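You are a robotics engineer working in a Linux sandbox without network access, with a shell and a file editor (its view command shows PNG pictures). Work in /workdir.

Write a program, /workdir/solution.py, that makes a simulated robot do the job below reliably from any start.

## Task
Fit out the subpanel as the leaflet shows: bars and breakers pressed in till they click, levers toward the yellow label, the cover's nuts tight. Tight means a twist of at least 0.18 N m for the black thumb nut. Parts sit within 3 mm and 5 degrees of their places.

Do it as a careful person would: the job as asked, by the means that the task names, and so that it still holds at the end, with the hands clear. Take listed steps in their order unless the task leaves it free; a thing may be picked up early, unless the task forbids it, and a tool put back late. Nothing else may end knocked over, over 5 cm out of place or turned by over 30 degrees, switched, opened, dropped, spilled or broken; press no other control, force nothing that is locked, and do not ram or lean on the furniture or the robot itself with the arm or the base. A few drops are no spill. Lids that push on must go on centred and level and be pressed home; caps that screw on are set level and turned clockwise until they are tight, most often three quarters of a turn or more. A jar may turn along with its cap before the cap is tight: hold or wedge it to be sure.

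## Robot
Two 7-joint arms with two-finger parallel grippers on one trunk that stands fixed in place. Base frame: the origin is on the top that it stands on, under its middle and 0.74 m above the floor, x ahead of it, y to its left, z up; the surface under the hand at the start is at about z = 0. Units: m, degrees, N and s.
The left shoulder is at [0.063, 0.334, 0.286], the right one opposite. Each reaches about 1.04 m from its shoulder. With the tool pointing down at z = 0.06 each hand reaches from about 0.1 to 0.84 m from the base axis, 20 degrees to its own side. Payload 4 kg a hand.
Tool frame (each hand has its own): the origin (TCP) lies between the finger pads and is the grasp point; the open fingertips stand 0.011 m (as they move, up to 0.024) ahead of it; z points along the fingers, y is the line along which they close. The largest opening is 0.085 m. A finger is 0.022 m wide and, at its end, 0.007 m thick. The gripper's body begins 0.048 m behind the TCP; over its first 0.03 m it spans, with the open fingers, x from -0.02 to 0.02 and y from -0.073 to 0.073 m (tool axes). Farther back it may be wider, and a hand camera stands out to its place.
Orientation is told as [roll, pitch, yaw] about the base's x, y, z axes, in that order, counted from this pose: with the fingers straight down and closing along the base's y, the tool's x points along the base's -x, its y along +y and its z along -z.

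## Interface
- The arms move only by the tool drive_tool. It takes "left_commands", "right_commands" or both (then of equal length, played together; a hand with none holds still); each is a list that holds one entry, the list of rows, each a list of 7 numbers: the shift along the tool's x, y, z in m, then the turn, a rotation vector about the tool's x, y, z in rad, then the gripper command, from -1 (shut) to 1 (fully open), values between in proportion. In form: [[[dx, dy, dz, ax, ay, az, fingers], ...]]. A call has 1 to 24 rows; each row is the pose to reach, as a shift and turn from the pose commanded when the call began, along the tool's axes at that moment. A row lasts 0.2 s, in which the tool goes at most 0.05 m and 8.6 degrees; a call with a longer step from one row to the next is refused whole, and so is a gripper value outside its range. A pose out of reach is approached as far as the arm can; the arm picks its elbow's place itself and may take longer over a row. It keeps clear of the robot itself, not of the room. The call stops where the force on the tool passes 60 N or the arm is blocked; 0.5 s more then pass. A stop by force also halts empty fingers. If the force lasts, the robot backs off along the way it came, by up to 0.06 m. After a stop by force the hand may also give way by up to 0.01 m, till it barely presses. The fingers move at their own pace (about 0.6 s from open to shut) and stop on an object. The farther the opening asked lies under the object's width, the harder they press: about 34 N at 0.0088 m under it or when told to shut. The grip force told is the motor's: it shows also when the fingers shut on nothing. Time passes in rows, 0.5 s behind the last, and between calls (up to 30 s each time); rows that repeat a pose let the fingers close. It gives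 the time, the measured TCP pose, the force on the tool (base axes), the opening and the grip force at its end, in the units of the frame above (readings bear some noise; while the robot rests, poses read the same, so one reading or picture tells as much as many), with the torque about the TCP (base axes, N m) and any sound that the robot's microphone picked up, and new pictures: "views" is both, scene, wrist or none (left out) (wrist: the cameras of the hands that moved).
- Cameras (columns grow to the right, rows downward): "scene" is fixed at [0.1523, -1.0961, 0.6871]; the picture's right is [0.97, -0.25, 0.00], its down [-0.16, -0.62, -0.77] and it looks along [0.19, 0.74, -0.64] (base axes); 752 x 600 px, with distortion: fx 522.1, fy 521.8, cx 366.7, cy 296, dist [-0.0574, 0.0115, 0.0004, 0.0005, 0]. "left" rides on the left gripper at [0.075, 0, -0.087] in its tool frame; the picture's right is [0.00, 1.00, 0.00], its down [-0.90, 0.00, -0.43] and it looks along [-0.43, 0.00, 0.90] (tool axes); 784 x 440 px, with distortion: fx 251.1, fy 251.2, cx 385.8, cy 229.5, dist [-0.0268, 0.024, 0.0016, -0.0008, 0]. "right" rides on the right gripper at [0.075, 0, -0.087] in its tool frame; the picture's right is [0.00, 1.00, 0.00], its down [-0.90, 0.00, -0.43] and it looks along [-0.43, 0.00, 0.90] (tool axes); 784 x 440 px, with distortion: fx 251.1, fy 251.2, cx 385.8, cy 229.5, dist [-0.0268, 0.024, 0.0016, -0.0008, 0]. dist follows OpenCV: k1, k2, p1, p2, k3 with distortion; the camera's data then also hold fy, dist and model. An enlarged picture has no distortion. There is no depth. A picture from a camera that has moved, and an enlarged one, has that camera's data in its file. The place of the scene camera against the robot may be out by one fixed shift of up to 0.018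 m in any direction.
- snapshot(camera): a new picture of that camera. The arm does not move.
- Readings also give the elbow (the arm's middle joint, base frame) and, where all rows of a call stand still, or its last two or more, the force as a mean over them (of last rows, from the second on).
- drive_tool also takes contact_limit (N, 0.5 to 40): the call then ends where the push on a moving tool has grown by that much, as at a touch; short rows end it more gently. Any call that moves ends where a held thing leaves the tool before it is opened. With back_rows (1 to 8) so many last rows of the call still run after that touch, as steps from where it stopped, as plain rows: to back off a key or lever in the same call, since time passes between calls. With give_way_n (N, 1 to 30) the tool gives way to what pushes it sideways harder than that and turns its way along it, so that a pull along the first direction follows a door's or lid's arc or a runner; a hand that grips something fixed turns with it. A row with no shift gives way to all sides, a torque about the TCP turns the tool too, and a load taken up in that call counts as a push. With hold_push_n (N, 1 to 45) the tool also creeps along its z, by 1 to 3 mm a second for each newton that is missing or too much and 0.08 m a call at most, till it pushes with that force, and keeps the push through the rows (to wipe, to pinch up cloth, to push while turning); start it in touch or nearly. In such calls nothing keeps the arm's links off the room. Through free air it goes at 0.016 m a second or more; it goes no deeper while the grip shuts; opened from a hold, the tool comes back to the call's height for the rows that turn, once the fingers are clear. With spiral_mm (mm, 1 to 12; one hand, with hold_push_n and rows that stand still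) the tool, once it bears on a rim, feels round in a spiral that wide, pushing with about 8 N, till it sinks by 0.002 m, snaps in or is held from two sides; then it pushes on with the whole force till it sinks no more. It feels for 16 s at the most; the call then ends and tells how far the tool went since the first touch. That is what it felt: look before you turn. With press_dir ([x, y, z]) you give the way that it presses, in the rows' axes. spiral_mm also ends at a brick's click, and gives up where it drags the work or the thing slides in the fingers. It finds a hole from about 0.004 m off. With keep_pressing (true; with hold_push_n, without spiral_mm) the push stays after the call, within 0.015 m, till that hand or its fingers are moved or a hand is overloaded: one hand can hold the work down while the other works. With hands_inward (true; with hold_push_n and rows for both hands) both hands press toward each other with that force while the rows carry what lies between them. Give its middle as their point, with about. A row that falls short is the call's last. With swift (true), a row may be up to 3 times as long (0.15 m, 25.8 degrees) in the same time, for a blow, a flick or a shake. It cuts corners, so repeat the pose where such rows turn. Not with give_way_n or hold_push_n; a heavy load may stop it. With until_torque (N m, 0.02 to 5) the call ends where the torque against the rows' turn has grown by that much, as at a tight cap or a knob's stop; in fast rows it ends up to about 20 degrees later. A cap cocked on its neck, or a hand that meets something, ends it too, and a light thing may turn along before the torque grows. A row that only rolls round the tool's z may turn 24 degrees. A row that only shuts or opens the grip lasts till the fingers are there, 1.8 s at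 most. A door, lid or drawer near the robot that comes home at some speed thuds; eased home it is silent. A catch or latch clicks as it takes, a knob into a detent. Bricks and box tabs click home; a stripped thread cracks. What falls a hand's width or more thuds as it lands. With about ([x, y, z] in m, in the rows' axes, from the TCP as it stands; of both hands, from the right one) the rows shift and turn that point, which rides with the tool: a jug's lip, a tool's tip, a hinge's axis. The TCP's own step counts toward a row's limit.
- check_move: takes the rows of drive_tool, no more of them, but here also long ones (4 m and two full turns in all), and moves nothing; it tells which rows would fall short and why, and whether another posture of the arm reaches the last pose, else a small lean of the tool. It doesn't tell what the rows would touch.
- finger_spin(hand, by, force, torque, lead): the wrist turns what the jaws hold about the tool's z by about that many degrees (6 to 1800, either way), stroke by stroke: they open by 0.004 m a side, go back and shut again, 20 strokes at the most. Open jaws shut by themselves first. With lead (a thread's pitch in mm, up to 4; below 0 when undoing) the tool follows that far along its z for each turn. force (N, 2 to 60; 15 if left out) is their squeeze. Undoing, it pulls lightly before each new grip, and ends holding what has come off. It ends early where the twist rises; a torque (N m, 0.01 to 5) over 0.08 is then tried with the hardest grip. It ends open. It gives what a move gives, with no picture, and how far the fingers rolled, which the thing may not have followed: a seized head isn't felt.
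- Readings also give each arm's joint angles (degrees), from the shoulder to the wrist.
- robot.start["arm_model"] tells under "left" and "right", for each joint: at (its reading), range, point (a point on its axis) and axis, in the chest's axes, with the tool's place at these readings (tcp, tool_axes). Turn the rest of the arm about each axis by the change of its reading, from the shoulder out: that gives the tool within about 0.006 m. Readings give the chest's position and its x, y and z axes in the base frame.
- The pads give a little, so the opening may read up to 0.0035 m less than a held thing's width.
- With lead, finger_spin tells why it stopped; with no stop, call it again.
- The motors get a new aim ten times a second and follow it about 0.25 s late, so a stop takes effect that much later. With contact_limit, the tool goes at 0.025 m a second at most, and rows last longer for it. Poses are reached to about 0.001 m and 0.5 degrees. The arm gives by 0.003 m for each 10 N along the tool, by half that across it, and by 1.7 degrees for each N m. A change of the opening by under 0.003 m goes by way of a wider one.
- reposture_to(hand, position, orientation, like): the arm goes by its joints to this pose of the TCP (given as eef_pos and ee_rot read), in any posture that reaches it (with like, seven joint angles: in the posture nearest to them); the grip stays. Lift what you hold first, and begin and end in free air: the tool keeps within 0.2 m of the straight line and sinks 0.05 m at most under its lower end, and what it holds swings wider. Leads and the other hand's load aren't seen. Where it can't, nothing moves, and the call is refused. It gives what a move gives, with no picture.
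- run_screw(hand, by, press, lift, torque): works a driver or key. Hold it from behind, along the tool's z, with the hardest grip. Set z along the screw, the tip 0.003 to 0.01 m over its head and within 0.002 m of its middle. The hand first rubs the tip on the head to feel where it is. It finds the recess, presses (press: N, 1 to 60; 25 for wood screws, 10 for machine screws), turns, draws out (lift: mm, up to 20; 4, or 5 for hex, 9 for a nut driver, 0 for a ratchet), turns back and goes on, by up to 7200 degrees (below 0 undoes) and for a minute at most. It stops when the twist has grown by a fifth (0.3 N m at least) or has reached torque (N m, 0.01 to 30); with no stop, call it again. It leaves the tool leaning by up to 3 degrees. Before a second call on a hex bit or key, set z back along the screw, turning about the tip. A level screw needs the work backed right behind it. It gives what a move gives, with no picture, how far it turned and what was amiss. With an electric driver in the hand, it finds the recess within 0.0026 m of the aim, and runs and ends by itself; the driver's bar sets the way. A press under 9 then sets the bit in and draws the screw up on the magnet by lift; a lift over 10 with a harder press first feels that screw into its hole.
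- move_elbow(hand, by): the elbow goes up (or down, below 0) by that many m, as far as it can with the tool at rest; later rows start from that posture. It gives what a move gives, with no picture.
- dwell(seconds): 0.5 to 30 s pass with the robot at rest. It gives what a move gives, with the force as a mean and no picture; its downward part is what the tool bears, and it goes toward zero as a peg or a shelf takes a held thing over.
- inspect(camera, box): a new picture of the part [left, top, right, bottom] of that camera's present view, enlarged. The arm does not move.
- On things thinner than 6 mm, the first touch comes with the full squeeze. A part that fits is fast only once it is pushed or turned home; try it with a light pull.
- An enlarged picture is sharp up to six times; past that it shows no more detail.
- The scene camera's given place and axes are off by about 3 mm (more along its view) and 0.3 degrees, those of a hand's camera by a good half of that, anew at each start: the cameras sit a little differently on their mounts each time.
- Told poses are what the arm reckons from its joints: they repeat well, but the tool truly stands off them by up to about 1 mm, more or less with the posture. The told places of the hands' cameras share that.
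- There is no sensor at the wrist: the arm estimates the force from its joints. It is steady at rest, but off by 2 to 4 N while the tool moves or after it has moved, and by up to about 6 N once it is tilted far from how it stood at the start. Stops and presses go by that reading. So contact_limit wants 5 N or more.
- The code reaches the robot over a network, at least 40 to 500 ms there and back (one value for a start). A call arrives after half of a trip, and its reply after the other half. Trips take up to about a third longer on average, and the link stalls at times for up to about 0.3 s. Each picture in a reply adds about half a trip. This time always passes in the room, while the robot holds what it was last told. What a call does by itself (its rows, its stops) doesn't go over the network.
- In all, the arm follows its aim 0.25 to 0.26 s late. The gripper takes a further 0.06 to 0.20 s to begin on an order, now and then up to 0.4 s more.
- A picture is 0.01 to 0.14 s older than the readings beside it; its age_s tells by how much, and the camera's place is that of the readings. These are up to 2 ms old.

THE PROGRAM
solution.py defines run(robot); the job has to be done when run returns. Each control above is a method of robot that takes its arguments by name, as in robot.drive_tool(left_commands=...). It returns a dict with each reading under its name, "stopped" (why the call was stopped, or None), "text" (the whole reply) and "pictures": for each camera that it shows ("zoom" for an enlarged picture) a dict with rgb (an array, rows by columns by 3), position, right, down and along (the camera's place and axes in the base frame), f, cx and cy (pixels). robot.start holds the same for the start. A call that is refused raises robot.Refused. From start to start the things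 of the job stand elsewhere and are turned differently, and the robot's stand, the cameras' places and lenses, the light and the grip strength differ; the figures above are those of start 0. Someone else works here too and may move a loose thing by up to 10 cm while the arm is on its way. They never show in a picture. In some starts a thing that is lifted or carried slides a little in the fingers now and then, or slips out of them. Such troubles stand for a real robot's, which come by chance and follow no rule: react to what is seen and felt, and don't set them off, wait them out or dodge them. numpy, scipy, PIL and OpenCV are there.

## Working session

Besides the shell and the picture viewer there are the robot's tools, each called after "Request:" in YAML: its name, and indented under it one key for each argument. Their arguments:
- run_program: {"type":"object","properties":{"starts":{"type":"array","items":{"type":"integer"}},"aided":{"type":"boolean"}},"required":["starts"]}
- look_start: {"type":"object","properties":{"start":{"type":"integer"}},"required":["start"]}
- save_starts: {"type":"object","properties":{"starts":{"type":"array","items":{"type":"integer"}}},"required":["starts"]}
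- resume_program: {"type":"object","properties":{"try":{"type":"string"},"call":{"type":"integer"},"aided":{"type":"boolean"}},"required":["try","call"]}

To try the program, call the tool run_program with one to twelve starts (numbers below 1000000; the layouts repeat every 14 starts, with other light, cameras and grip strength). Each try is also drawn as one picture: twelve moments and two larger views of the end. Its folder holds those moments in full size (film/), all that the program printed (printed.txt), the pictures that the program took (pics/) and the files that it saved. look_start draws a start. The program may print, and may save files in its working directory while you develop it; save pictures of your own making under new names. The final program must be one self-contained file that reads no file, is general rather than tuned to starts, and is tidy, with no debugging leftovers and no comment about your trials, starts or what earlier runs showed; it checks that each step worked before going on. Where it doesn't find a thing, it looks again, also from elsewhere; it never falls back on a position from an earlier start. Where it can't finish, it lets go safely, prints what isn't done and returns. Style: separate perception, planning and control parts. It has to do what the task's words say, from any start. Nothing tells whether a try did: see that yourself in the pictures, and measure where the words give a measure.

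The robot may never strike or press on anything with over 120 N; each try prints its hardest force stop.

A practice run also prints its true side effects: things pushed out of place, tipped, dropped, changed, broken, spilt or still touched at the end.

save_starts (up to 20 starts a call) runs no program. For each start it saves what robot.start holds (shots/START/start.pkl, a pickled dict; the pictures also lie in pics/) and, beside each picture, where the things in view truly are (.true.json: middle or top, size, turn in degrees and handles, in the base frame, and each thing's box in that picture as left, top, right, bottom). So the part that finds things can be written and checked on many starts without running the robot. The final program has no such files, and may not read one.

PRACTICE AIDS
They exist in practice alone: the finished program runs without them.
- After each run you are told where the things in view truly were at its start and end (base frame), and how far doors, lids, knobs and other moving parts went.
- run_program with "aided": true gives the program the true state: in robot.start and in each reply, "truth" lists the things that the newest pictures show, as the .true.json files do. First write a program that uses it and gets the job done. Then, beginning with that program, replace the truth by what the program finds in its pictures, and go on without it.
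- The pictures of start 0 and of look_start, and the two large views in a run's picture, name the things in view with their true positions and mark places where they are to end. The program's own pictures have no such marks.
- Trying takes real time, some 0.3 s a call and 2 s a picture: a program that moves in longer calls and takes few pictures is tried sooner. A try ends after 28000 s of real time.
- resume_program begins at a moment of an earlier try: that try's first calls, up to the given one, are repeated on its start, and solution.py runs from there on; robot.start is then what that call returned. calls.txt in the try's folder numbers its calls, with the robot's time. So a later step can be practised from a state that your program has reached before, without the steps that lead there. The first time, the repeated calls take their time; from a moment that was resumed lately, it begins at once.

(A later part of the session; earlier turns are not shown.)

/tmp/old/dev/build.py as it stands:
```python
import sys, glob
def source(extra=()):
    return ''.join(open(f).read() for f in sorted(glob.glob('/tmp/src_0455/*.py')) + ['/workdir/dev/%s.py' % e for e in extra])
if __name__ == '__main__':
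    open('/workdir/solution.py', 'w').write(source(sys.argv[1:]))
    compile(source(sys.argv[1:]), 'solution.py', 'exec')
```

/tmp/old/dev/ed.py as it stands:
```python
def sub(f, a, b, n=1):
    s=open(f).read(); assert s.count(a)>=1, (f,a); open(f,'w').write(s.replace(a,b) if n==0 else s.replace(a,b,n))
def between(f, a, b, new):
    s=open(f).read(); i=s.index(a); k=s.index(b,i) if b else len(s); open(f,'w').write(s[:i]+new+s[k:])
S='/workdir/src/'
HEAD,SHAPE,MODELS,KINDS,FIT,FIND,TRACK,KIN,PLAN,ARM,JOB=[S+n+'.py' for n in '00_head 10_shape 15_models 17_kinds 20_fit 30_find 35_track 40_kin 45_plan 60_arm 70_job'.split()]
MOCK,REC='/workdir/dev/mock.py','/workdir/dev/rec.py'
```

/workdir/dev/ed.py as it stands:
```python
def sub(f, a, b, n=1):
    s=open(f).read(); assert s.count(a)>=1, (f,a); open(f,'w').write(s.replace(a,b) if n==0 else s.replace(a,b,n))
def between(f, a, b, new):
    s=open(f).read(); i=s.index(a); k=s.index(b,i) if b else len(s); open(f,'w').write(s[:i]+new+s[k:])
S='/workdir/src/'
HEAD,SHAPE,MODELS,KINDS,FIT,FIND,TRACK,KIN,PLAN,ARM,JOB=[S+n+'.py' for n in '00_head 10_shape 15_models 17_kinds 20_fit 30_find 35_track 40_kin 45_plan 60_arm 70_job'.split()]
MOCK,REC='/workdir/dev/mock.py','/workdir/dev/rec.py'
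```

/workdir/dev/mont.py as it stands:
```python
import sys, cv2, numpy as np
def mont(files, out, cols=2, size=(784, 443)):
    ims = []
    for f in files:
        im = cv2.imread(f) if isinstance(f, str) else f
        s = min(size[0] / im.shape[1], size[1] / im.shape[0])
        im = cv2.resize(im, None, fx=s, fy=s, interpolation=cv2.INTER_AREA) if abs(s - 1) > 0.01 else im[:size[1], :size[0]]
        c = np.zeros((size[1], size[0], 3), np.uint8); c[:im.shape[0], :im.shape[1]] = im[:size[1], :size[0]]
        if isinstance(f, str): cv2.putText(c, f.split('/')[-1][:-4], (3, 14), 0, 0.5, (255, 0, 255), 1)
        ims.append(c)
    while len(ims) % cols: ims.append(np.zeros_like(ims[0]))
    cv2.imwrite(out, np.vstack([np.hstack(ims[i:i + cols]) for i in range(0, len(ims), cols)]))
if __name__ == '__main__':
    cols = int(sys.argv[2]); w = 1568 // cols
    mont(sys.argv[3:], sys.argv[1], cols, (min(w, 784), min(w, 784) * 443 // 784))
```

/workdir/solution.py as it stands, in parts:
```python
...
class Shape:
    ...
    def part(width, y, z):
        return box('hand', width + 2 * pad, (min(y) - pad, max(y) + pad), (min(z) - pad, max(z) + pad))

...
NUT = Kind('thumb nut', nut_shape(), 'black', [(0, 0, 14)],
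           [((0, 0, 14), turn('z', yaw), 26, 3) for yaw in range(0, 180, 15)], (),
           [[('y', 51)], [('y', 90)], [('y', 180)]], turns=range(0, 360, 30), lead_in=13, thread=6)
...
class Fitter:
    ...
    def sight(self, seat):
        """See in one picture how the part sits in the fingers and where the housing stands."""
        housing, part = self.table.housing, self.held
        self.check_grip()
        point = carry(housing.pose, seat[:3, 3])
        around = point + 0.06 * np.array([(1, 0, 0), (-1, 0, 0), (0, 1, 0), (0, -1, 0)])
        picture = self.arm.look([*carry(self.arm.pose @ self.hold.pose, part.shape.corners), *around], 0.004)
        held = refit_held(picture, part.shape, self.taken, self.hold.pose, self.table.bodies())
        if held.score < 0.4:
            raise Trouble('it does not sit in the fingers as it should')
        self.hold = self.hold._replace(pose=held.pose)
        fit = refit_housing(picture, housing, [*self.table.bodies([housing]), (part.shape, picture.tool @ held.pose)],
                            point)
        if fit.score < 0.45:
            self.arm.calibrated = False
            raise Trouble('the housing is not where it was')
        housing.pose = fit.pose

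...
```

```bash
cd /workdir; cat src/35_track.py; sed -n 1,275p src/70_job.py
```

```text
# ======================================================================================================================
# Perception: following things closely
# ======================================================================================================================

# A part that is seen within this distance of where it was expected has not been moved.
STAYING = 8 * MM


def calibrate(pictures, housing, others):
    """Fit the housing and the camera's place on its hand together, from pictures taken with the hand turned about.

    Each picture alone shows the housing off by the camera's error, which turns with the hand: that gives a first guess.
    """
    pictures[0].fix[:] = 0
    fits = [settle_on([picture], housing.shape, [housing.pose], others, reach=14, turn_reach=3) for picture in pictures]
    equations = np.vstack([fit.score ** 2 * np.c_[np.eye(3, 2), -p.told[:3, :3], fit.pose[:3, 3] - TABLE_LEVEL * UP]
                           for fit, p in zip(fits, pictures)] + [0.1 * np.eye(3, 6, 2)])
    x, y, *pictures[0].fix[:3] = np.linalg.lstsq(equations[:, :5], equations[:, 5], rcond=None)[0]
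    guess = standing(x, y, TABLE_LEVEL, yaw_of(max(fits, key=lambda fit: fit.score).pose))
    return refine(pictures, housing.shape, guess, spreads(5, 5, 0.01, 0.01, 0.01, 3), others,
                  reaches=(3, 2, 1, 0.7, 0.6), camera_spread=spreads(2, 2, 3, 0.3, 0.3, 0.3))


def refit_housing(picture, housing, others, point):
    """The housing as it stands now, most exact at the given point."""
    def from_guess(pose):
        return refine([picture], housing.shape, pose, spreads(2, 2, 0.7, 0.1, 0.1, 0.7), others, frame(point))

    fit = from_guess(housing.pose)
    if fit.score < 0.7:
        wide = from_guess(vote([picture], housing.shape, housing.pose, twists(x=(12, 1.5), y=(12, 1.5), rz=(4, 0.5)),
                               others).pose)
        fit = wide if wide.score > fit.score + 0.12 else fit
    return fit


def refit_resting(picture, part, others):
    """A loose part from close by. Where it is not clear how it lies, the other ways are tried too."""
    if part.askew:
        found = fit_askew([picture], part.kind, part.pose, others)
        rival = askew_at([Surprises(picture, others)], part.kind, carry(found.pose, part.kind.patches.mean(0)), others)
        return rival if rival.score > found.score + 0.06 else found
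    kind, found, rivals = part.kind, seen_again(picture, part, others), []
    if found.score < 0.85:
        rivals.append(judged(picture, kind, settle_on([picture], kind.shape, [found.pose], others, reach=28), others))
    if found.score < {COVER: 0, GROMMET: 0.86, NUT: 1}.get(kind, 0.6) or tilt_of(part.pose) > 15:
        pixel = picture.project(carry(found.pose, kind.patches.mean(0)))
        rivals.append(part_on_ray(picture, kind, pixel, kind.rests, others))
    return along_bar(picture, max([found, *rivals], key=lambda thing: thing.score + 0.04 * (thing is found)), others)


def refit_closer(earlier, picture, part, others):
    """A loose part from just above. If it has stayed where the earlier picture showed it, both pictures count."""
    found = along_bar(picture, seen_again(picture, part, others), others)
    spread = ASKEW_SPREAD if part.askew else spreads(3, 3, 3, 0.1, 0.1, 3)
    fits = (refine([earlier, picture], part.shape, pose, spread, others) for pose in (part.pose, found.pose))
    stayed = judged(picture, part.kind, max(fits, key=lambda fit: fit.score), others)
    return found if distance(found.pose, part.pose) > STAYING and found.score > stayed.score else stayed


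def right_way_up(picture, pose, earlier):
    """A grommet's pose, given one that may be upside down: only the groove along its underside tells.

    Where the picture does not settle it, the grommet is taken to lie as it did earlier.
    """
    def shows_groove(pose):
        across, along = np.meshgrid(np.arange(-5, 5.1, 0.25), np.arange(-11, 12))
        pixels = picture.project(carry(pose, np.dstack([across, along, np.full_like(across, 30)]) * MM))
        top = cv2.remap(picture.logs.mean(0), pixels.astype(np.float32), None, cv2.INTER_LINEAR,
                        borderMode=cv2.BORDER_REPLICATE)
        return np.abs(np.median(top[:, 4:] - top[:, :-4], axis=0)).max() > 0.27

    def top_in_view(pose):
        return pose[:3, 2] @ unit(picture.eye - carry(pose, (0, 0, 30 * MM))) > 0.5

    same, flipped = sorted((GROMMET.nearest_alike(p, earlier) for p in (pose, pose @ GROMMET_FLIP)),
                           key=lambda p: angle_between(p, earlier))
    if top_in_view(same):
        return flipped if shows_groove(same) else same
    return flipped if tilt_of(flipped) < 15 and top_in_view(flipped) and not shows_groove(flipped) else same


def refit_seated(picture, kind, seated, others):
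    """A part that should be at this pose in the housing. A nut may still be anywhere on its stud."""
    if not kind.thread:
        return refine([picture], kind.shape, seated, spreads(1, 1, 1, 1, 1, 1), others)
    guess = vote([picture], kind.shape, seated @ shift(z=3 * MM), twists(x=(5, 1), y=(5, 1), z=(6, 3)), others)
    return refine([picture], kind.shape, guess.pose, spreads(2, 2, 4, 0.1, 0.1, 0.1), others)


def refit_held(picture, shape, taken, latest, others):
    """A part's pose in the tool's frame, given how it was taken and how it was last seen.

    It can slide between the pads, though hardly upward, and turn about the line along which they close.
    Of two fits that are about as good, the one that needs the smaller slide is believed.
    """
    tool = picture.tool

    def merit(fit):
        slide = inverse(tool) @ fit.pose @ inverse(taken)
        size = math.hypot(np.linalg.norm(slide[[0, 2], 3]) / MM, math.degrees(rotation_vector(slide[:3, :3])[1]) / 2)
        return fit.score - 0.012 * size - 0.03 * max(0, -slide[2, 3] / MM - 1)

    kept = [refine([picture], shape, tool @ hold, spreads(0.7, 0.7, 0.4, 0.5, 0.8, 0.8), others, tool)
            for hold in (taken, latest)]
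    guesses = [vote([picture], shape, tool @ shift(z=sunk * MM) @ taken, twists(x=(7, 0.5), ry=(12, 1)), others, tool)
               for sunk in np.arange(0, 15, 2.5)]
    slid = [refine([picture], shape, guess.pose, spreads(1, 0.7, 1, 0.5, 2, 1), others, tool, (1.5, 1, 0.7, 0.6))
            for guess in guesses]
    fit = max(kept + slid, key=lambda fit: merit(fit) + 0.03 * any(fit is other for other in kept))
    return Fit(inverse(tool) @ fit.pose, fit.score)


# ======================================================================================================================
# Control: the job
# ======================================================================================================================

class Fitter:
    """Works through the leaflet's steps with one arm at a time, while the other waits out of the way."""

    ATTEMPTS, SEARCHES = 20, 3
    HOVER = 4 * MM
    TIGHTENING_TORQUE = 0.25
    # Where to try next, when a part does not go into its seat: x and y in millimetres, and degrees.
    FEELERS = [standing(x * MM, y * MM, 0, yaw) for x, y, yaw in (
        (0, 0, 0), (0, 0, 0), (0.9, 0, 0), (-0.9, 0, 0), (0, 0.9, 0), (0, -0.9, 0), (0, 0, 0.35), (0, 0, -0.35),
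        (1.8, 0, 0), (-1.8, 0, 0), (0, 1.8, 0), (0, -1.8, 0))]

    def __init__(self, robot):
        self.link, self.table = Link(robot), Table()
        self.arms = [Arm(self.link, 'left'), Arm(self.link, 'right')]
        self.planner = Planner(self.table, self.arms)
        self.steps = list(STEPS)
        self.arm, self.held, self.hold, self.taken = self.arms[0], None, None, None
        self.last_seen, self.searches, self.label_known, self.placed = [], 0, False, None

    # Moving about

    @property
    def load(self):
        return self.held and (self.held.shape, self.hold.pose)

    def go(self, arm, joints):
        if np.abs(joints - arm.joints).max() < 0.02:
            return
        for posture in self.planner.route(arm, joints, self.load):
            arrived = arm.reposture(posture)
            self.check_grip()
            if not arrived:
                raise Trouble(f'the {arm.side} arm was stopped: {arm.stopped}')

    def take_over(self, arm):
        """Clear the other arm away, so that this one can work."""
        other = self.planner.other(arm)
        if not self.planner.is_parked(other):
            self.go(other, self.planner.parking[other])
        self.arm = arm

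    def prepare(self, arm):
        self.take_over(arm)
        if not arm.calibrated:
            self.study_housing()

    def rise(self):
        top = raised(self.arm.aim, self.arm.width, self.load)
        if distance(top, self.arm.aim) > 3 * MM:
            self.arm.move(top, step=0.02, rest=1)
        self.check_grip()

    def go_and_open(self, arm, joints):
        self.go(arm, joints)
        arm.set_fingers(FULL_OPENING)

    # Finding the things

    def missing(self):
        needed = collections.Counter(kind for kind, _ in self.steps)
        return list((needed - collections.Counter(part.kind for part in self.table.parts)).elements())

    def survey(self):
        """Look over the whole table with both hands, until the housing is found."""
        outer_first = sorted(self.arms, key=lambda arm: -abs(arm.pose[1, 3]))
        for x, aside in ((0.33, 0.0), (0.3, -0.08), (0.36, 0.06)):
            def station(arm, y):
                return arm.chain.solve(pointing_down(x, arm.outward * (y + aside), 0.34, -90 * arm.outward))

            for arm in outer_first[::-1]:
                self.go(arm, station(arm, 0.6))
            pictures = []
            for self.arm in outer_first:
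                for y in (0.6, 0.35, 0.09):
                    self.go_and_open(self.arm, station(self.arm, y))
                    pictures.append(self.arm.look_around(0.65))
                if self.arm is outer_first[0]:
                    self.go(self.arm, self.planner.parking[self.arm])
            housing = find_housing(pictures)
            if housing.score > 0.45:
                self.table.housing, self.table.span = Thing(HOUSING, housing.pose), find_span(pictures)
                leaflet = find_leaflet(pictures, [(HOUSING, housing.pose)])
                if leaflet.score > 0.3:
                    self.table.leaflet = Thing(LEAFLET, leaflet.pose)
                self.take_stock(pictures)
                self.table.room = find_room(pictures, self.table)
                return
        raise Trouble('the housing was not found')

    def forget(self, part):
        self.last_seen.insert(0, part.middle)
        self.table.parts.remove(part)

    def take_stock(self, pictures):
        """Drop the parts that are no longer where they were, and find those that are missing."""
        for part in list(self.table.parts):
            others = self.table.bodies([part])
            views = [p for p in pictures if in_plain_view(p, part.middle, others)
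                     and unit(p.eye - part.middle)[2] > 0.8]
            if views and part.kind is not COVER and max(seen_again(p, part, others).score for p in views) < 0.35:
                self.forget(part)
        self.table.parts += find_parts(pictures, self.missing(), self.table)

    def look_at(self, place, earlier):
        """Take stock in a picture of a place from another side than the earlier views. Returns the pictures taken."""
        if not (view := self.planner.search_view(place, earlier[-2:])):
            return []
        earlier.append(view)
        self.take_over(view.arm)
        self.go_and_open(view.arm, view.joints)
        pictures = [view.arm.look_around(0.7)]
        self.take_stock(pictures)
        return pictures

    def search_near(self, kind, seat, place):
        """Look for a part around a place from three sides, unless it shows plainly before that."""
        known, views, pictures, doubtful = list(self.table.parts), [], [], []
        for _ in range(3):
            pictures += self.look_at(place, views)
            doubtful += [part for part in self.table.parts if part.kind is kind and part not in known
                         and part.score < 0.75]
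            self.table.parts = [part for part in self.table.parts if part not in doubtful]
            if kind not in self.missing():
                return
        fallen = pictures and find_fallen(pictures, kind, place, self.table.housing.pose @ seat, self.table.bodies())
        self.table.parts += sorted(filter(None, [fallen, *doubtful]),
                                   key=lambda part: part.score + 0.05 * (not part.askew))[-1:]

    def search(self, kind, seat):
        """Look for a missing part where something was last seen, and then all over the table."""
        start, views = self.last_seen[0] if self.last_seen else self.arm.pose[:3, 3], []
        for place in self.last_seen[:2]:
            if kind in self.missing():
                self.search_near(kind, seat, place)
        grid = [np.array([x, y, 0]) for x in (0.2, 0.42)
                for y in np.linspace(self.table.span[0] + 0.13, self.table.span[1] - 0.13, 6)]
        for place in sorted(grid, key=lambda place: np.linalg.norm(place - start)):
            if kind in self.missing():
                self.look_at(place, views)
        if not self.missing():
            self.last_seen.clear()

    def study_housing(self):
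        """From three sides: find the camera's true place on the working hand, and the wall that bears the label."""
        arm, housing = self.arm, self.table.housing
        pictures = []
        for view in self.planner.housing_views(arm):
            self.go_and_open(arm, view.joints)
            pictures.append(arm.look(housing.corners))
        fit = calibrate(pictures, housing, self.table.bodies([housing]))
        if fit.score < 0.6:
            arm.camera_fix[:] = 0
            self.find_housing_again(pictures)
            raise Trouble('the housing is not where it was')
        housing.pose = fit.pose
        if not self.label_known:
            evidence = label_evidence(pictures, housing.pose)
            if abs(evidence) < 0.2:
                raise Trouble('the yellow label was not seen')
            housing.pose, self.label_known = housing.pose @ turn('z', 0 if evidence > 0 else 180), True
        arm.calibrated = True

    def find_housing_again(self, pictures):
        housing = self.table.housing
        fit = find_housing(pictures, housing.shape)
        if fit.score > 0.5:
            housing.pose = fit.pose @ turn('z', 0 if yaw_gap(yaw_of(fit.pose), yaw_of(housing.pose)) < 90 else 180)

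    # Taking a part

    def check_grip(self):
        if self.held and self.arm.width < self.hold.width - 5 * MM:
            self.last_seen.insert(0, (self.arm.pose @ self.hold.pose)[:3, 3])
            self.held = None
            raise Trouble('it slipped out of the fingers')

    def watch(self, part, refit):
        """Bring a loose part's pose up to date in a new picture. Returns that, or None if the part has been moved."""
        picture, expected = self.arm.look(part.corners, 0.012), part.pose
        found = refit(picture, part, self.table.bodies([part]))
        if found.score < LEAST_SCORE:
            self.forget(part)
            self.rise()
            self.arm.set_fingers(FULL_OPENING)
            self.take_stock([self.arm.look_around(0.85)])
            raise Trouble('it is not where it was')
        part.pose = part.kind.nearest_alike(found.pose, expected)
        if part.kind is GROMMET:
            part.pose = right_way_up(picture, found.pose, expected)
        return picture if distance(part.pose, expected) < STAYING else None

    def pick(self, part, hold):
        arm = self.arm

        def access(greatest_change):
            found = self.planner.access_to_take(arm, part.pose, hold, part, LEEWAY)
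            if not found or np.abs(found.joints - arm.joints).max() > greatest_change:
                raise Trouble('it lies otherwise than it seemed')
            return found

        self.planner.failed_grasps.append(part.pose @ inverse(hold.pose))
        self.go_and_open(arm, access(np.inf).joints)
        picture = self.watch(part, refit_resting) or self.watch(part, refit_resting)
        if not picture:
            raise Trouble('it has been moved')
        grasp, opening = part.pose @ inverse(hold.pose), access(0.6).opening
        arm.opening, self.planner.failed_grasps[-1] = opening, grasp
        arm.move(raised(short_of(grasp), opening, (part.shape, hold.pose)), step=0.02, rest=1)
        if not arm.move(short_of(grasp), step=5 * MM, rest=1, contact_limit=8):
            raise Trouble('the hand met something on its way down')
        if not self.watch(part, functools.partial(refit_closer, picture)):
            raise Trouble('it has been moved')
        grasp = part.pose @ inverse(hold.pose)
        arm.settle(short_of(grasp))
        if not arm.move(grasp, step=3 * MM, rest=1, contact_limit=7) and arm.pose[2, 3] > grasp[2, 3] + 2.5 * MM:
            self.planner.humps.append(np.r_[arm.pose[:2, 3], hand_points(arm.pose, opening)[:, 2].min()])
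            raise Trouble('the fingers met something')
        in_hand = inverse(arm.pose) @ part.pose
        arm.set_fingers(0)
        if not -3.5 * MM < arm.width - hold.width < 2 * MM:
            arm.set_fingers(opening)
            self.rise()
            self.forget(part)
            raise Trouble('the fingers did not close on it as they should')
        self.planner.failed_grasps.pop()
        self.planner.humps.clear()
        self.table.parts.remove(part)
        self.taken = frame((in_hand[0, 3], hold.pose[1, 3], in_hand[2, 3]), hold.pose[:3, :3])
        self.held, self.hold = part, hold._replace(pose=self.taken)
        self.rise()

    # Putting it down

    def tool_for(self, pose):
        return pose @ inverse(self.hold.pose)

    def carry_over(self, pose):
        access = self.planner.access(self.arm, pose, self.hold, self.held, leeway=LEEWAY)
        if not access:
            raise Trouble('the hand cannot get down with it there')
        self.go(self.arm, access.joints)
        self.arm.follow([self.arm.aim])

    def let_go(self):
        part, part.pose = self.held, self.arm.pose @ self.hold.pose
        self.held = None
        self.arm.set_fingers(self.hold.width + RELEASE)
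        return part

    def set_down(self, place):
        self.carry_over(place)
        held = self.arm.pose @ self.hold.pose
        picture = self.arm.look(carry(held, self.held.shape.corners), 0.015)
        fit = refit_held(picture, self.held.shape, self.taken, self.hold.pose, self.table.bodies())
        if fit.score > 0.45 and self.planner.access(self.arm, place, self.hold._replace(pose=fit.pose), self.held,
                                                    leeway=LEEWAY):
            self.hold = self.hold._replace(pose=fit.pose)
        self.arm.move(raised(self.tool_for(place), self.hold.width, self.load), step=0.02)
        if self.arm.move(shift(z=0.008) @ self.tool_for(place), step=5 * MM, contact_limit=7):
            self.arm.lower(0.016, 6)
        self.check_grip()
        if (self.arm.pose @ self.hold.pose)[2, 3] > place[2, 3] + 8 * MM:
            self.table.room[np.linalg.norm(self.table.room[:, :2] - place[:2, 3], axis=1) < 0.08, 2] = 0
            raise Trouble('something is in the way where it should be laid down')
        part = self.let_go()
        part.pose, part.askew = place, False
        self.table.parts.append(part)
        self.rise()
```

```bash
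cd /workdir; sed -n 335,700p src/70_job.py
```

```text
    def look_at_seat(self, kind, seat):
        housing = self.table.housing
        corners = carry(housing.pose @ seat, kind.shape.corners)
        picture = self.arm.look(corners, 0.03)
        fit = refit_housing(picture, housing, [*self.table.bodies([housing]), (kind.shape, housing.pose @ seat)],
                            corners.mean(0))
        housing.pose = fit.pose if fit.score > 0.45 else housing.pose
        return refit_seated(picture, kind, housing.pose @ seat, self.table.bodies())

    def seen_in_seat(self, kind, seat):
        """From above, with the hand clear: the pose, in its seat's frame, of the part that has been placed there."""
        self.rise()
        point = carry(self.table.housing.pose, seat[:3, 3])
        fit = self.look_at_seat(kind, seat)
        if fit.score < 0.3 and (view := self.planner.second_view(self.arm, point)):
            self.go(self.arm, view.joints)
            fit = self.look_at_seat(kind, seat)
        if fit.score < 0.3:
            self.last_seen.insert(0, point)
            self.placed = None
            raise Trouble('it has not stayed in its seat')
        return inverse(self.table.housing.pose @ seat) @ fit.pose

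    def run_down(self, seat, strokes, offset):
        """Turn a nut that stands so far from its seat, stroke by stroke, until it holds against the hardest grip."""
        arm, hold, height = self.arm, strokes.hold, max(0.0, offset[2])
        angles = strokes.first - np.linspace(0, strokes.arc, 1 + math.ceil(strokes.arc / (8 if hold.lean else 23)))

        def arc():
            return [self.table.housing.pose @ seat @ standing(*offset[:2], height, yaw) @ inverse(hold.pose)
                    for yaw in angles]

        arm.opening = hold.width + SLACKS[0]
        arm.settle(raised(arc()[0], arm.opening))
        if not arm.move(arc()[0], step=5 * MM, rest=1, contact_limit=8):
            raise Trouble('the hand met something on its way down')
        sliding = 0
        for _ in range(math.ceil((height / THREAD_PITCH + 4) * 360 / strokes.arc)):
            stages = min(len(angles) - 1, 4) if height < 1.5 * MM else 1
            sliding = sliding + 1 if arm.stroke(arc()[1:], hold.width - 9 * MM, stages) else 0
            height = max(0.0, height - strokes.arc / 360 * THREAD_PITCH)
            arm.opening = hold.width + RELEASE
            arm.follow([arm.aim, *arc()[::-1]])
            if sliding > 1:
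                return
        raise Trouble('it does not tighten on its stud')

    def tighten(self, seat):
        """Run down the nut that stands on its stud, try its twist if the hand is upright, and see that it is down."""
        self.rise()
        strokes = self.planner.strokes(seat)
        if not strokes:
            raise Trouble('there is no room to turn it')
        self.prepare(strokes.arm)
        self.go(strokes.arm, strokes.joints)
        offset = self.seen_in_seat(NUT, seat)[:3, 3]
        self.go(strokes.arm, strokes.joints)
        self.run_down(seat, strokes, offset)
        if not strokes.hold.lean and not self.arm.meets_torque(self.TIGHTENING_TORQUE, min(strokes.arc, 60)):
            raise Trouble('it is not tight yet')
        if self.seen_in_seat(NUT, seat)[2, 3] > max(4.5 * MM, offset[2] - NUT.thread / 2):
            raise Trouble('it is not down yet')

    # The steps

    def regain_order(self, seat):
        """After a setback: get the hand up, and lay down what it holds."""
        self.check_grip()
        self.rise()
        if self.held:
            place = self.planner.laying_aside(self.arm, self.held, self.hold, seat)
            self.set_down(self.held.pose if place is None else place)

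    def fetch(self, kind, seat):
        """Bring a part one trip nearer to its seat, or into it."""
        if kind in self.missing() and self.searches < self.SEARCHES:
            self.search(kind, seat)
            self.searches += kind in self.missing()
        transfer = self.planner.transfer(kind, seat)
        if transfer and not transfer.arm.calibrated:
            self.prepare(transfer.arm)
            transfer = self.planner.transfer(kind, seat)
        if not transfer:
            for part in [part for part in self.table.parts if part.kind is kind]:
                self.forget(part)
            self.planner.humps.clear()
            raise Trouble('none is in sight and within reach')
        self.prepare(transfer.arm)
        self.pick(transfer.part, transfer.hold)
        if transfer.seat is None:
            self.set_down(transfer.place)
        else:
            self.install(transfer.seat)
            self.placed = transfer.seat

    def advance(self, kind, seat):
        """Take a step as far as one trip goes. Returns whether the part is fitted now."""
        self.regain_order(seat)
        if self.placed is None:
            self.fetch(kind, seat)
        if self.placed is None:
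            return False
        if kind.thread:
            self.tighten(seat)
        elif np.linalg.norm((offset := self.seen_in_seat(kind, self.placed))[:3, 3]) > 3 * MM and not kind.clicks:
            self.table.parts.append(Thing(kind.shape, self.table.housing.pose @ self.placed @ offset, kind, askew=True))
            self.placed = None
            raise Trouble('it is not home in its seat')
        self.placed = None
        return True

    def do_step(self):
        kind, offset = self.steps[0][0], np.array(self.steps[0][1]) * MM
        self.planner.failed_grasps.clear()
        self.searches = 0
        for _ in range(self.ATTEMPTS):
            try:
                if self.advance(kind, frame(offset)):
                    self.table.housing.shape = self.table.housing.shape.joined(kind.shape, offset)
                    self.steps.pop(0)
                    return
            except Trouble as trouble:
                print(f'{kind.name}: {trouble}')
        raise Trouble(f'the {kind.name} could not be fitted')

    def withdraw(self):
        """Lay down whatever is held, and take both hands clear."""
        try:
            self.regain_order(np.eye(4))
        except Trouble:
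            if self.held:
                self.arm.lower(TRAVEL_HEIGHT + 0.05, 6)
                self.let_go()
                self.rise()
        with contextlib.suppress(Trouble):
            self.take_over(self.planner.other(self.arm))


def run(robot):
    fitter = Fitter(robot)
    try:
        fitter.survey()
        while fitter.steps:
            fitter.do_step()
        print('The subpanel is fitted out.')
    except Exception as trouble:  # Whatever the cause, the hands still have to let go safely.
        print(f'Stopped: {trouble}. Not done: {", ".join(kind.name for kind, _ in fitter.steps)}.')
    fitter.withdraw()
```

```bash
cd /workdir; cat dev/lib.py; cat dev/build.py; ls runs/045_start101 | head -50; grep -n -i "housing" runs/045_start101/printed.txt | tail -20
```

```text
import sys, pickle, glob, json, time
sys.path.insert(0, '/workdir/dev')
from build import source
from mont import mont
exec(compile(source(), 'solution', 'exec'))
def loadp(f, fix=None):
    d = pickle.load(open(f, 'rb'))
    d['rgb'] = cv2.imdecode(d['jpg'], 1)[..., ::-1].copy()
    p = Picture(d, d['fix'] if fix is None else fix, d['tool'], d['width'])
    p.tool = d['tool']; p.side = d['side']; p.width = d['width']; p.name = f
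    return p
def rundir(key): return sorted(glob.glob('/workdir/runs/*%s' % key))[-1] if not key[0].isdigit() else sorted(glob.glob('/workdir/runs/%s*' % key))[-1]
def P(key, n, fix=None): return loadp('%s/p%03d.pkl' % (rundir(key), n), fix)
def draw(pic, bodies=(), gamma=1.0, hand=False):
    im = (255 * (pic.rgb[..., ::-1] / 255.) ** gamma).astype(np.uint8).copy()
    for i, (shape, pose) in enumerate(bodies):
        o = Outline(pic, shape, pose, [b for j, b in enumerate(bodies) if j != i])
        for p in o.pixels: cv2.circle(im, tuple(np.round(p * 8).astype(int)), 8, (0, 255, 0), -1, cv2.LINE_AA, 3)
    if hand:
        u, v = np.meshgrid(np.arange(0, 784, 2), np.arange(0, im.shape[0], 2))
        m = np.isfinite(cast(pic.hand, pic.eye, pic.rays(np.stack([u, v], -1).reshape(-1, 2)))[0]).reshape(u.shape).astype(np.uint8)
        for c in cv2.findContours(m, cv2.RETR_LIST, cv2.CHAIN_APPROX_NONE)[0]: cv2.polylines(im, [c * 2], True, (255, 0, 255))
    cv2.putText(im, pic.name.split('/')[-1][:-4], (3, 14), 0, 0.5, (255, 0, 255), 1)
    return im
def fmt(P):
    return '[%.1f %.1f %.1f | %s]' % (*(P[:3, 3] * 1000), ' '.join('%.2f' % v for v in Rotation.from_matrix(P[:3, :3]).as_euler('xyz', degrees=True)))
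def truth(i):
    seen = {}
    for c in ['scene', 'left', 'right']:
        for t in json.load(open(f'/workdir/shots/{i % 14}/pics/000_{c}.true.json'))['things']:
            if 'size' in t: seen[(t['name'], tuple(t['centre']))] = t
    return list(seen.values())
def start(i): return pickle.load(open(f'/workdir/shots/{i % 14}/start.pkl', 'rb'))
def down(x, y, z, yaw): return standing(x, y, z, yaw) @ frame(axes=TOOL_DOWN)
def survey_pics(i, n=6): return [P(('014' if i < 7 else '015') + '_start%d' % (28 + i), k) for k in range(1, n + 1)]
NAMES = {'green double breaker': DOUBLE, 'red breaker': RED, 'yellow breaker': YELLOW, 'blue breaker': BLUE, 'white neutral bar': NEUTRAL_BAR,
         'green ground bar': GROUND_BAR, 'cable grommet': GROMMET, 'black thumb nut': NUT, 'subpanel cover': COVER}
EXTRA = {10: [('black thumb nut', (0.155, 0.088, 0.011), 174)]}
def true_things(i):
    parts, housing = [], None
    for t in truth(i):
        x, y, z = t['centre']
        if t['name'] == 'subpanel housing': housing = Thing(HOUSING, standing(x, y, 0, t['yaw']))
        if t['name'] in NAMES:
            k = NAMES[t['name']]
            pose = standing(x, y, 0.004 if z - t['size'][2] / 2 > 0.0025 else 0, t['yaw'])
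            if t.get('tilt', 0) > 30: pose = standing(x, y, 0.004 if t['tilt'] < 60 else 0, t['yaw'] - 90 if t['tilt'] > 60 else 19) @ k.rests[1 if t['tilt'] < 60 else 2]
            th = Thing(k.shape, pose, k); th.tilt = t.get('tilt', 0)
            if not any(distance(th.pose, o.pose) < 0.002 and o.kind is k for o in parts): parts.append(th)
    return housing, parts
import sys, glob
def source(extra=()):
    return ''.join(open(f).read() for f in sorted(glob.glob('/workdir/src/*.py')) + ['/workdir/dev/%s.py' % e for e in extra])
if __name__ == '__main__':
    open('/workdir/solution.py', 'w').write(source(sys.argv[1:]))
    compile(source(sys.argv[1:]), 'solution.py', 'exec')
calls.txt
film
film.png
p001.pkl
p002.pkl
p003.pkl
p004.pkl
p005.pkl
p006.pkl
p007.pkl
p008.pkl
p009.pkl
p010.pkl
p011.pkl
p012.pkl
p013.pkl
p014.pkl
p015.pkl
p016.pkl
p017.pkl
p018.pkl
p019.pkl
p020.pkl
p021.pkl
p022.pkl
p023.pkl
p024.pkl
p025.pkl
p026.pkl
p027.pkl
p028.pkl
p029.pkl
p030.pkl
p031.pkl
p032.pkl
pics
printed.txt
solution.py
state0022.pkl
state0059.pkl
state0160.pkl
state0182.pkl
1:  42 c22 housing [346.3 222.4 2.9 | -0.0 -0.1 89.3] 0.99 (9.2s)
26: 127 c46    housing p12 [-0.5 -0.3 -0.2 | 0.0 0.0 0.0] 0.66 
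28: 134 c51    housing p13 [0.1 -0.4 -0.0 | 0.0 -0.0 -0.1] 0.63 
32: 150 c59    housing p14 [-0.1 -0.2 -0.3 | -0.0 0.0 -0.1] 0.89 
42: 217 c87    housing p20 [-0.5 0.6 0.1 | -0.0 -0.0 0.0] 0.50 
44: 224 c92    housing p21 [-0.1 -0.6 0.1 | -0.0 -0.0 -0.1] 0.58 
49: 239 c101    housing p22 [0.9 -1.0 0.5 | 0.0 -0.0 -0.7] 0.69 
67: 384 c160    housing p23 [-0.8 0.4 0.7 | 0.0 -0.0 -0.3] 0.69 
81: 470 c197    housing p29 [-0.6 0.1 -1.4 | -0.0 -0.0 0.6] 0.74 
83: 474 c200    housing p30 [0.0 0.2 -0.2 | -0.1 -0.0 -0.1] 0.85 
88: 488 c209    housing p31 [0.0 0.4 -0.1 | -0.1 -0.0 0.0] 0.79 
106: 630 c261    housing p32 [0.1 -0.1 -0.1 | -0.1 0.0 0.5] 0.87 
```

```bash
cd /workdir/dev; sed -n 20,50p ../runs/045_start101/printed.txt; cat x23.py; cat rec.py | head -80
```

```text
  91 c31 label -1.00 
  91 c31 == cover ('right', '[289.6 -213.4 6.9 | -0.1 0.0 1.7]', 'seat', 'hold 0 cost 24') 
  99 c34    resting p10 [286.8 -211.5 2.8 | 0.0 -0.1 1.5] d [-2.8 2.0 -4.1 | 0.1 -0.1 -0.2] 0.74 
 107 c37    closer p11 [286.6 -211.5 2.9 | 0.1 -0.2 1.5] d [-0.2 0.0 0.0 | 0.1 -0.0 0.0] 0.81 
 119 c43    picked w 12.0 (11.0) off [-1.0 0.0 0.3 | 0.0 0.0 0.0] (1.7s)
 127 c46    held p12 [-0.5 -0.7 -0.2 | -0.1 0.2 0.1] 0.89 
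 127 c46    housing p12 [-0.5 -0.3 -0.2 | 0.0 0.0 0.0] 0.66 
 134 c51    held p13 [-0.3 -0.9 -0.2 | -0.3 0.1 0.0] 0.93 
 134 c51    housing p13 [0.1 -0.4 -0.0 | 0.0 -0.0 -0.1] 0.63 
 144 c55      drive_tool 8 stopped: stopped in row 20 (right hand): the force on the tool changed by as mu | heard: None | F [-2.3, -0.5, 0.7] z 101.2 w 12.0 
 147 c56      drive_tool 16 stopped: stopped in row 8 (right hand): the force on the tool changed by as muc | heard: None | F [-2.5, -1.1, 3.0] z 101.0 w 12.0 
 147 c56    press True at [0.0 0.7 -0.8 | 0.1 0.1 0.2] 
 150 c59    housing p14 [-0.1 -0.2 -0.3 | -0.0 0.0 -0.1] 0.89 
 150 c59    seat look p14 0.89 
 150 c59    in seat p14 [0.1 1.2 0.0 | 0.5 -0.0 0.1] 
 150 c59 == thumb nut ('left', '[187.8 610.5 2.0 | 0.0 0.0 14.6]', 'seat', 'hold 2 cost 42') (2.9s)
 181 c71 calib p17 [347.3 221.4 -0.5 | -0.0 -0.0 -90.6] 0.69 fix [ 0.  -1.2  1.6] [-0.02  0.03  0.01] (1.5s)
 181 c71 == thumb nut ('left', '[187.8 610.5 2.0 | 0.0 0.0 14.6]', 'seat', 'hold 2 cost 18') (2.1s)
 193 c75    resting p18 [189.6 609.9 3.6 | 0.0 -0.0 9.2] d [1.6 -1.1 1.5 | 0.0 -0.0 -5.4] 0.90 
 201 c78    closer p19 [190.2 610.6 5.9 | -0.0 -0.0 14.2] d [0.7 0.6 2.4 | -0.0 0.0 -0.0] 0.88 
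 213 c84    picked w 26.5 (26.0) off [-0.6 0.0 -0.0 | 0.0 0.0 0.0] (1.0s)
 217 c87    held p20 [0.2 0.0 0.1 | -0.0 0.2 0.0] 0.87 
 217 c87    housing p20 [-0.5 0.6 0.1 | -0.0 -0.0 0.0] 0.50 
 224 c92    held p21 [0.0 0.0 0.2 | -0.0 0.2 0.0] 0.87 
 224 c92    housing p21 [-0.1 -0.6 0.1 | -0.0 -0.0 -0.1] 0.58 
 231 c96      drive_tool 8 stopped: stopped in row 6 (left hand): the force on the tool changed by as much | heard: None | F [-1.3, 0.6, 2.4] z 123.0 w 26.5 
 233 c97      drive_tool 16 stopped: stopped in row 9 (left hand): the force on the tool changed by as much | heard: None | F [1.3, -3.4, 2.2] z 116.9 w 25.5 
 233 c97    press True at [1.0 -0.7 7.3 | 0.1 -0.1 0.0] 
 236 c99 strokes ('left', 0, -60, 180, 90) 
 239 c101    housing p22 [0.9 -1.0 0.5 | 0.0 -0.0 -0.7] 0.69 
 239 c101    seat look p22 0.93 

_survey0 = Fitter.survey
def _survey(self):
    _survey0(self)
    self.steps = self.steps[11:]
Fitter.survey = _survey


import pickle, time
_n = [0]
_calls = [0]
_link = [None]
def fmt(P):
    return '[%.1f %.1f %.1f | %s]' % (*(P[:3, 3] * 1000), ' '.join('%.1f' % v for v in Rotation.from_matrix(P[:3, :3]).as_euler('xyz', degrees=True)))
def log(*a):
    print('%4.0f c%d' % (_link[0].readings['time_s'] if _link[0] else 0, _calls[0]), *a, flush=True)
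_pic0 = Arm.picture
def _picture(self, corner, size):
    p = _pic0(self, corner, size)
    _n[0] += 1
    p.number = _n[0]
    with open('p%03d.pkl' % _n[0], 'wb') as f:
        pickle.dump(dict(jpg=cv2.imencode('.webp', p.rgb[..., ::-1], [cv2.IMWRITE_WEBP_QUALITY, 96])[1], position=p.told[:3, 3], right=p.told[:3, 0], down=p.told[:3, 1], along=p.told[:3, 2], f=p.focal[0], cx=p.centre[0], cy=p.centre[1], fix=p.fix.copy(), tool=p.tool, width=self.width, side=self.side, time=self.link.readings['time_s'], state=_state()), f)
    return p
Arm.picture = _picture
_fitter = [None]
KINDS = dict(RED=RED, YELLOW=YELLOW, BLUE=BLUE, DOUBLE=DOUBLE, GROUND_BAR=GROUND_BAR, NEUTRAL_BAR=NEUTRAL_BAR, GROMMET=GROMMET, NUT=NUT, COVER=COVER)
def _kn(k): return [n for n, v in KINDS.items() if v is k][0]
def _state():
    f = _fitter[0]; t = f.table
    return dict(housing=t.housing and t.housing.pose.copy(), leaflet=t.leaflet.pose.copy(), parts=[(_kn(p.kind), p.pose.copy()) for p in t.parts], done=len(STEPS) - len(f.steps),
                held=f.held and (_kn(f.held.kind), f.held.pose.copy()), hold=f.hold and tuple(f.hold), span=t.span, label=f.label_known, placed=f.placed,
                fix=[(a.camera_fix.copy(), a.calibrated) for a in f.arms], arm=f.arm.side)
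_init0 = Fitter.__init__
def _init(self, robot):
    _init0(self, robot); _fitter[0] = self; _link[0] = self.link
Fitter.__init__ = _init
_call0 = Link.call
def _call(self, control, **a):
    try:
        r = _call0(self, control, **a)
    except Trouble as t:
        log('    REFUSED', t, a.get('like', ''), self.readings.get(a.get('hand', '') + '_joint angles')); raise
    _calls[0] += 1
    if r.get('stopped') or r.get('heard'):
        s = a.get('hand') or ('left' if 'left_commands' in a else 'right')
        log('    ', control, a.get('contact_limit', ''), 'stopped:', str(r.get('stopped'))[:70], '| heard:', r.get('heard'), '| F', r.get(s + '_force'), 'z %.1f' % (r[s + '_eef_pos'][2] / MM), 'w %.1f' % (r[s + '_gripper_width'] / MM), r.get('fingers rolled', ''))
    return r
Link.call = _call
def _wrap(owner, name, say):
    f0 = globals()[name] if owner is None else getattr(owner, name)
    def f(*a, **k):
        t0 = time.process_time()
        r = f0(*a, **k)
        s = say(r, *a, **k)
        if s: log(s, '(%.1fs)' % (time.process_time() - t0) if time.process_time() - t0 > 1 else '')
        return r
    if owner is None: globals()[name] = f
    else: setattr(owner, name, f)
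_wrap(None, 'find_housing', lambda r, *a: 'housing %s %.2f' % (fmt(r.pose), r.score))
_wrap(None, 'find_leaflet', lambda r, *a: 'leaflet %s %.2f' % (fmt(r.pose), r.score))
_wrap(None, 'find_parts', lambda r, pics, *a: 'find p%d ' % pics[-1].number + ''.join('\n        %s %s %.2f' % (t.kind.name, fmt(t.pose), t.score) for t in r))
_wrap(None, 'calibrate', lambda r, pics, *a: 'calib p%d %s %.2f fix %s %s' % (pics[-1].number, fmt(r.pose), r.score, (pics[0].fix[:3] / MM).round(1), np.degrees(pics[0].fix[3:]).round(2)))
_wrap(None, 'label_evidence', lambda r, *a: 'label %.2f' % r)
_wrap(None, 'refit_housing', lambda r, p, h, *a: '   housing p%d %s %.2f' % (p.number, fmt(inverse(h.pose) @ r.pose), r.score))
_wrap(None, 'refit_resting', lambda r, p, part, *a: '   resting p%d %s d %s %.2f' % (p.number, fmt(r.pose), fmt(inverse(part.pose) @ r.pose), r.score))
_wrap(None, 'refit_closer', lambda r, e, p, part, *a: '   closer p%d %s d %s %.2f' % (p.number, fmt(r.pose), fmt(inverse(part.pose) @ r.pose), r.score))
_wrap(None, 'refit_held', lambda r, p, shape, taken, hold, *a: '   held p%d %s %.2f' % (p.number, fmt(r.pose @ inverse(taken)), r.score))
_wrap(Planner, 'transfer', lambda t, self, kind, seat: '== %s %s' % (kind.name, t and (t.arm.side, fmt(t.part.pose), 'seat' if t.place is None else 'relay ' + fmt(t.place), 'hold %.0f cost %.0f' % (t.hold.cost, t.cost))))
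_wrap(Fitter, 'press', lambda r, self, seat: '   press %s at %s' % (r, fmt(inverse(self.table.housing.pose @ seat) @ self.arm.pose @ self.hold.pose)))
_wrap(Fitter, 'pick', lambda r, self, part, hold: '   picked w %.1f (%.1f) off %s' % (self.arm.width / MM, hold.width / MM, fmt(self.hold.pose @ inverse(hold.pose))))
_wrap(Fitter, 'seen_in_seat', lambda r, self, *a: '   in seat p%d %s' % (_n[0], fmt(r)))
_wrap(Fitter, 'look_at_seat', lambda r, self, *a: '   seat look p%d %.2f' % (_n[0], r.score))
_wrap(Planner, 'strokes', lambda s, self, *a: 'strokes %s' % (s and (s.arm.side, s.hold.lean, s.first, s.arc, round(s.cost)),))
_wrap(Arm, 'stroke', lambda r, self, poses, sq, n: '   stroke %s %d %s F%s T%s w%.1f g%.0f' % (r, n, fmt(self.pose), self.reading('force'), self.reading('ft_torque'), self.width / MM, self.reading('finger_force')))
_adv0 = Fitter.advance
def _advance(self, *a):
    with open('state%04d.pkl' % _calls[0], 'wb') as f: pickle.dump(dict(_state(), room=self.table.room, n=_n[0], start={k: v for k, v in self.link.robot.start.items() if k != 'pictures'}), f)
    return _adv0(self, *a)
Fitter.advance = _advance
```

```bash
cd /workdir/dev; python3 - <<'E'
from ed import *
sub(JOB, """        if fit.score < 0.45:
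            self.arm.calibrated = False
""", """        if fit.score < (0.3 if part.kind is NUT else 0.45):  # Around a stud, the cover leaves few edges to go by.
            self.arm.calibrated = False
""")
E
cd ..; python3 dev/build.py; awk 'length>120' src/*.py; wc -l solution.py; grep -n "pickle\|open(" solution.py | head; cp solution.py /tmp/sol_046.py; rm -rf /tmp/src_046; cp -r src /tmp/src_046
```

```text
2318 solution.py
1895:    def go_and_open(self, arm, joints):
1917:                    self.go_and_open(self.arm, station(self.arm, y))
1952:        self.go_and_open(view.arm, view.joints)
1990:            self.go_and_open(arm, view.joints)
2044:        self.go_and_open(arm, access(np.inf).joints)
```

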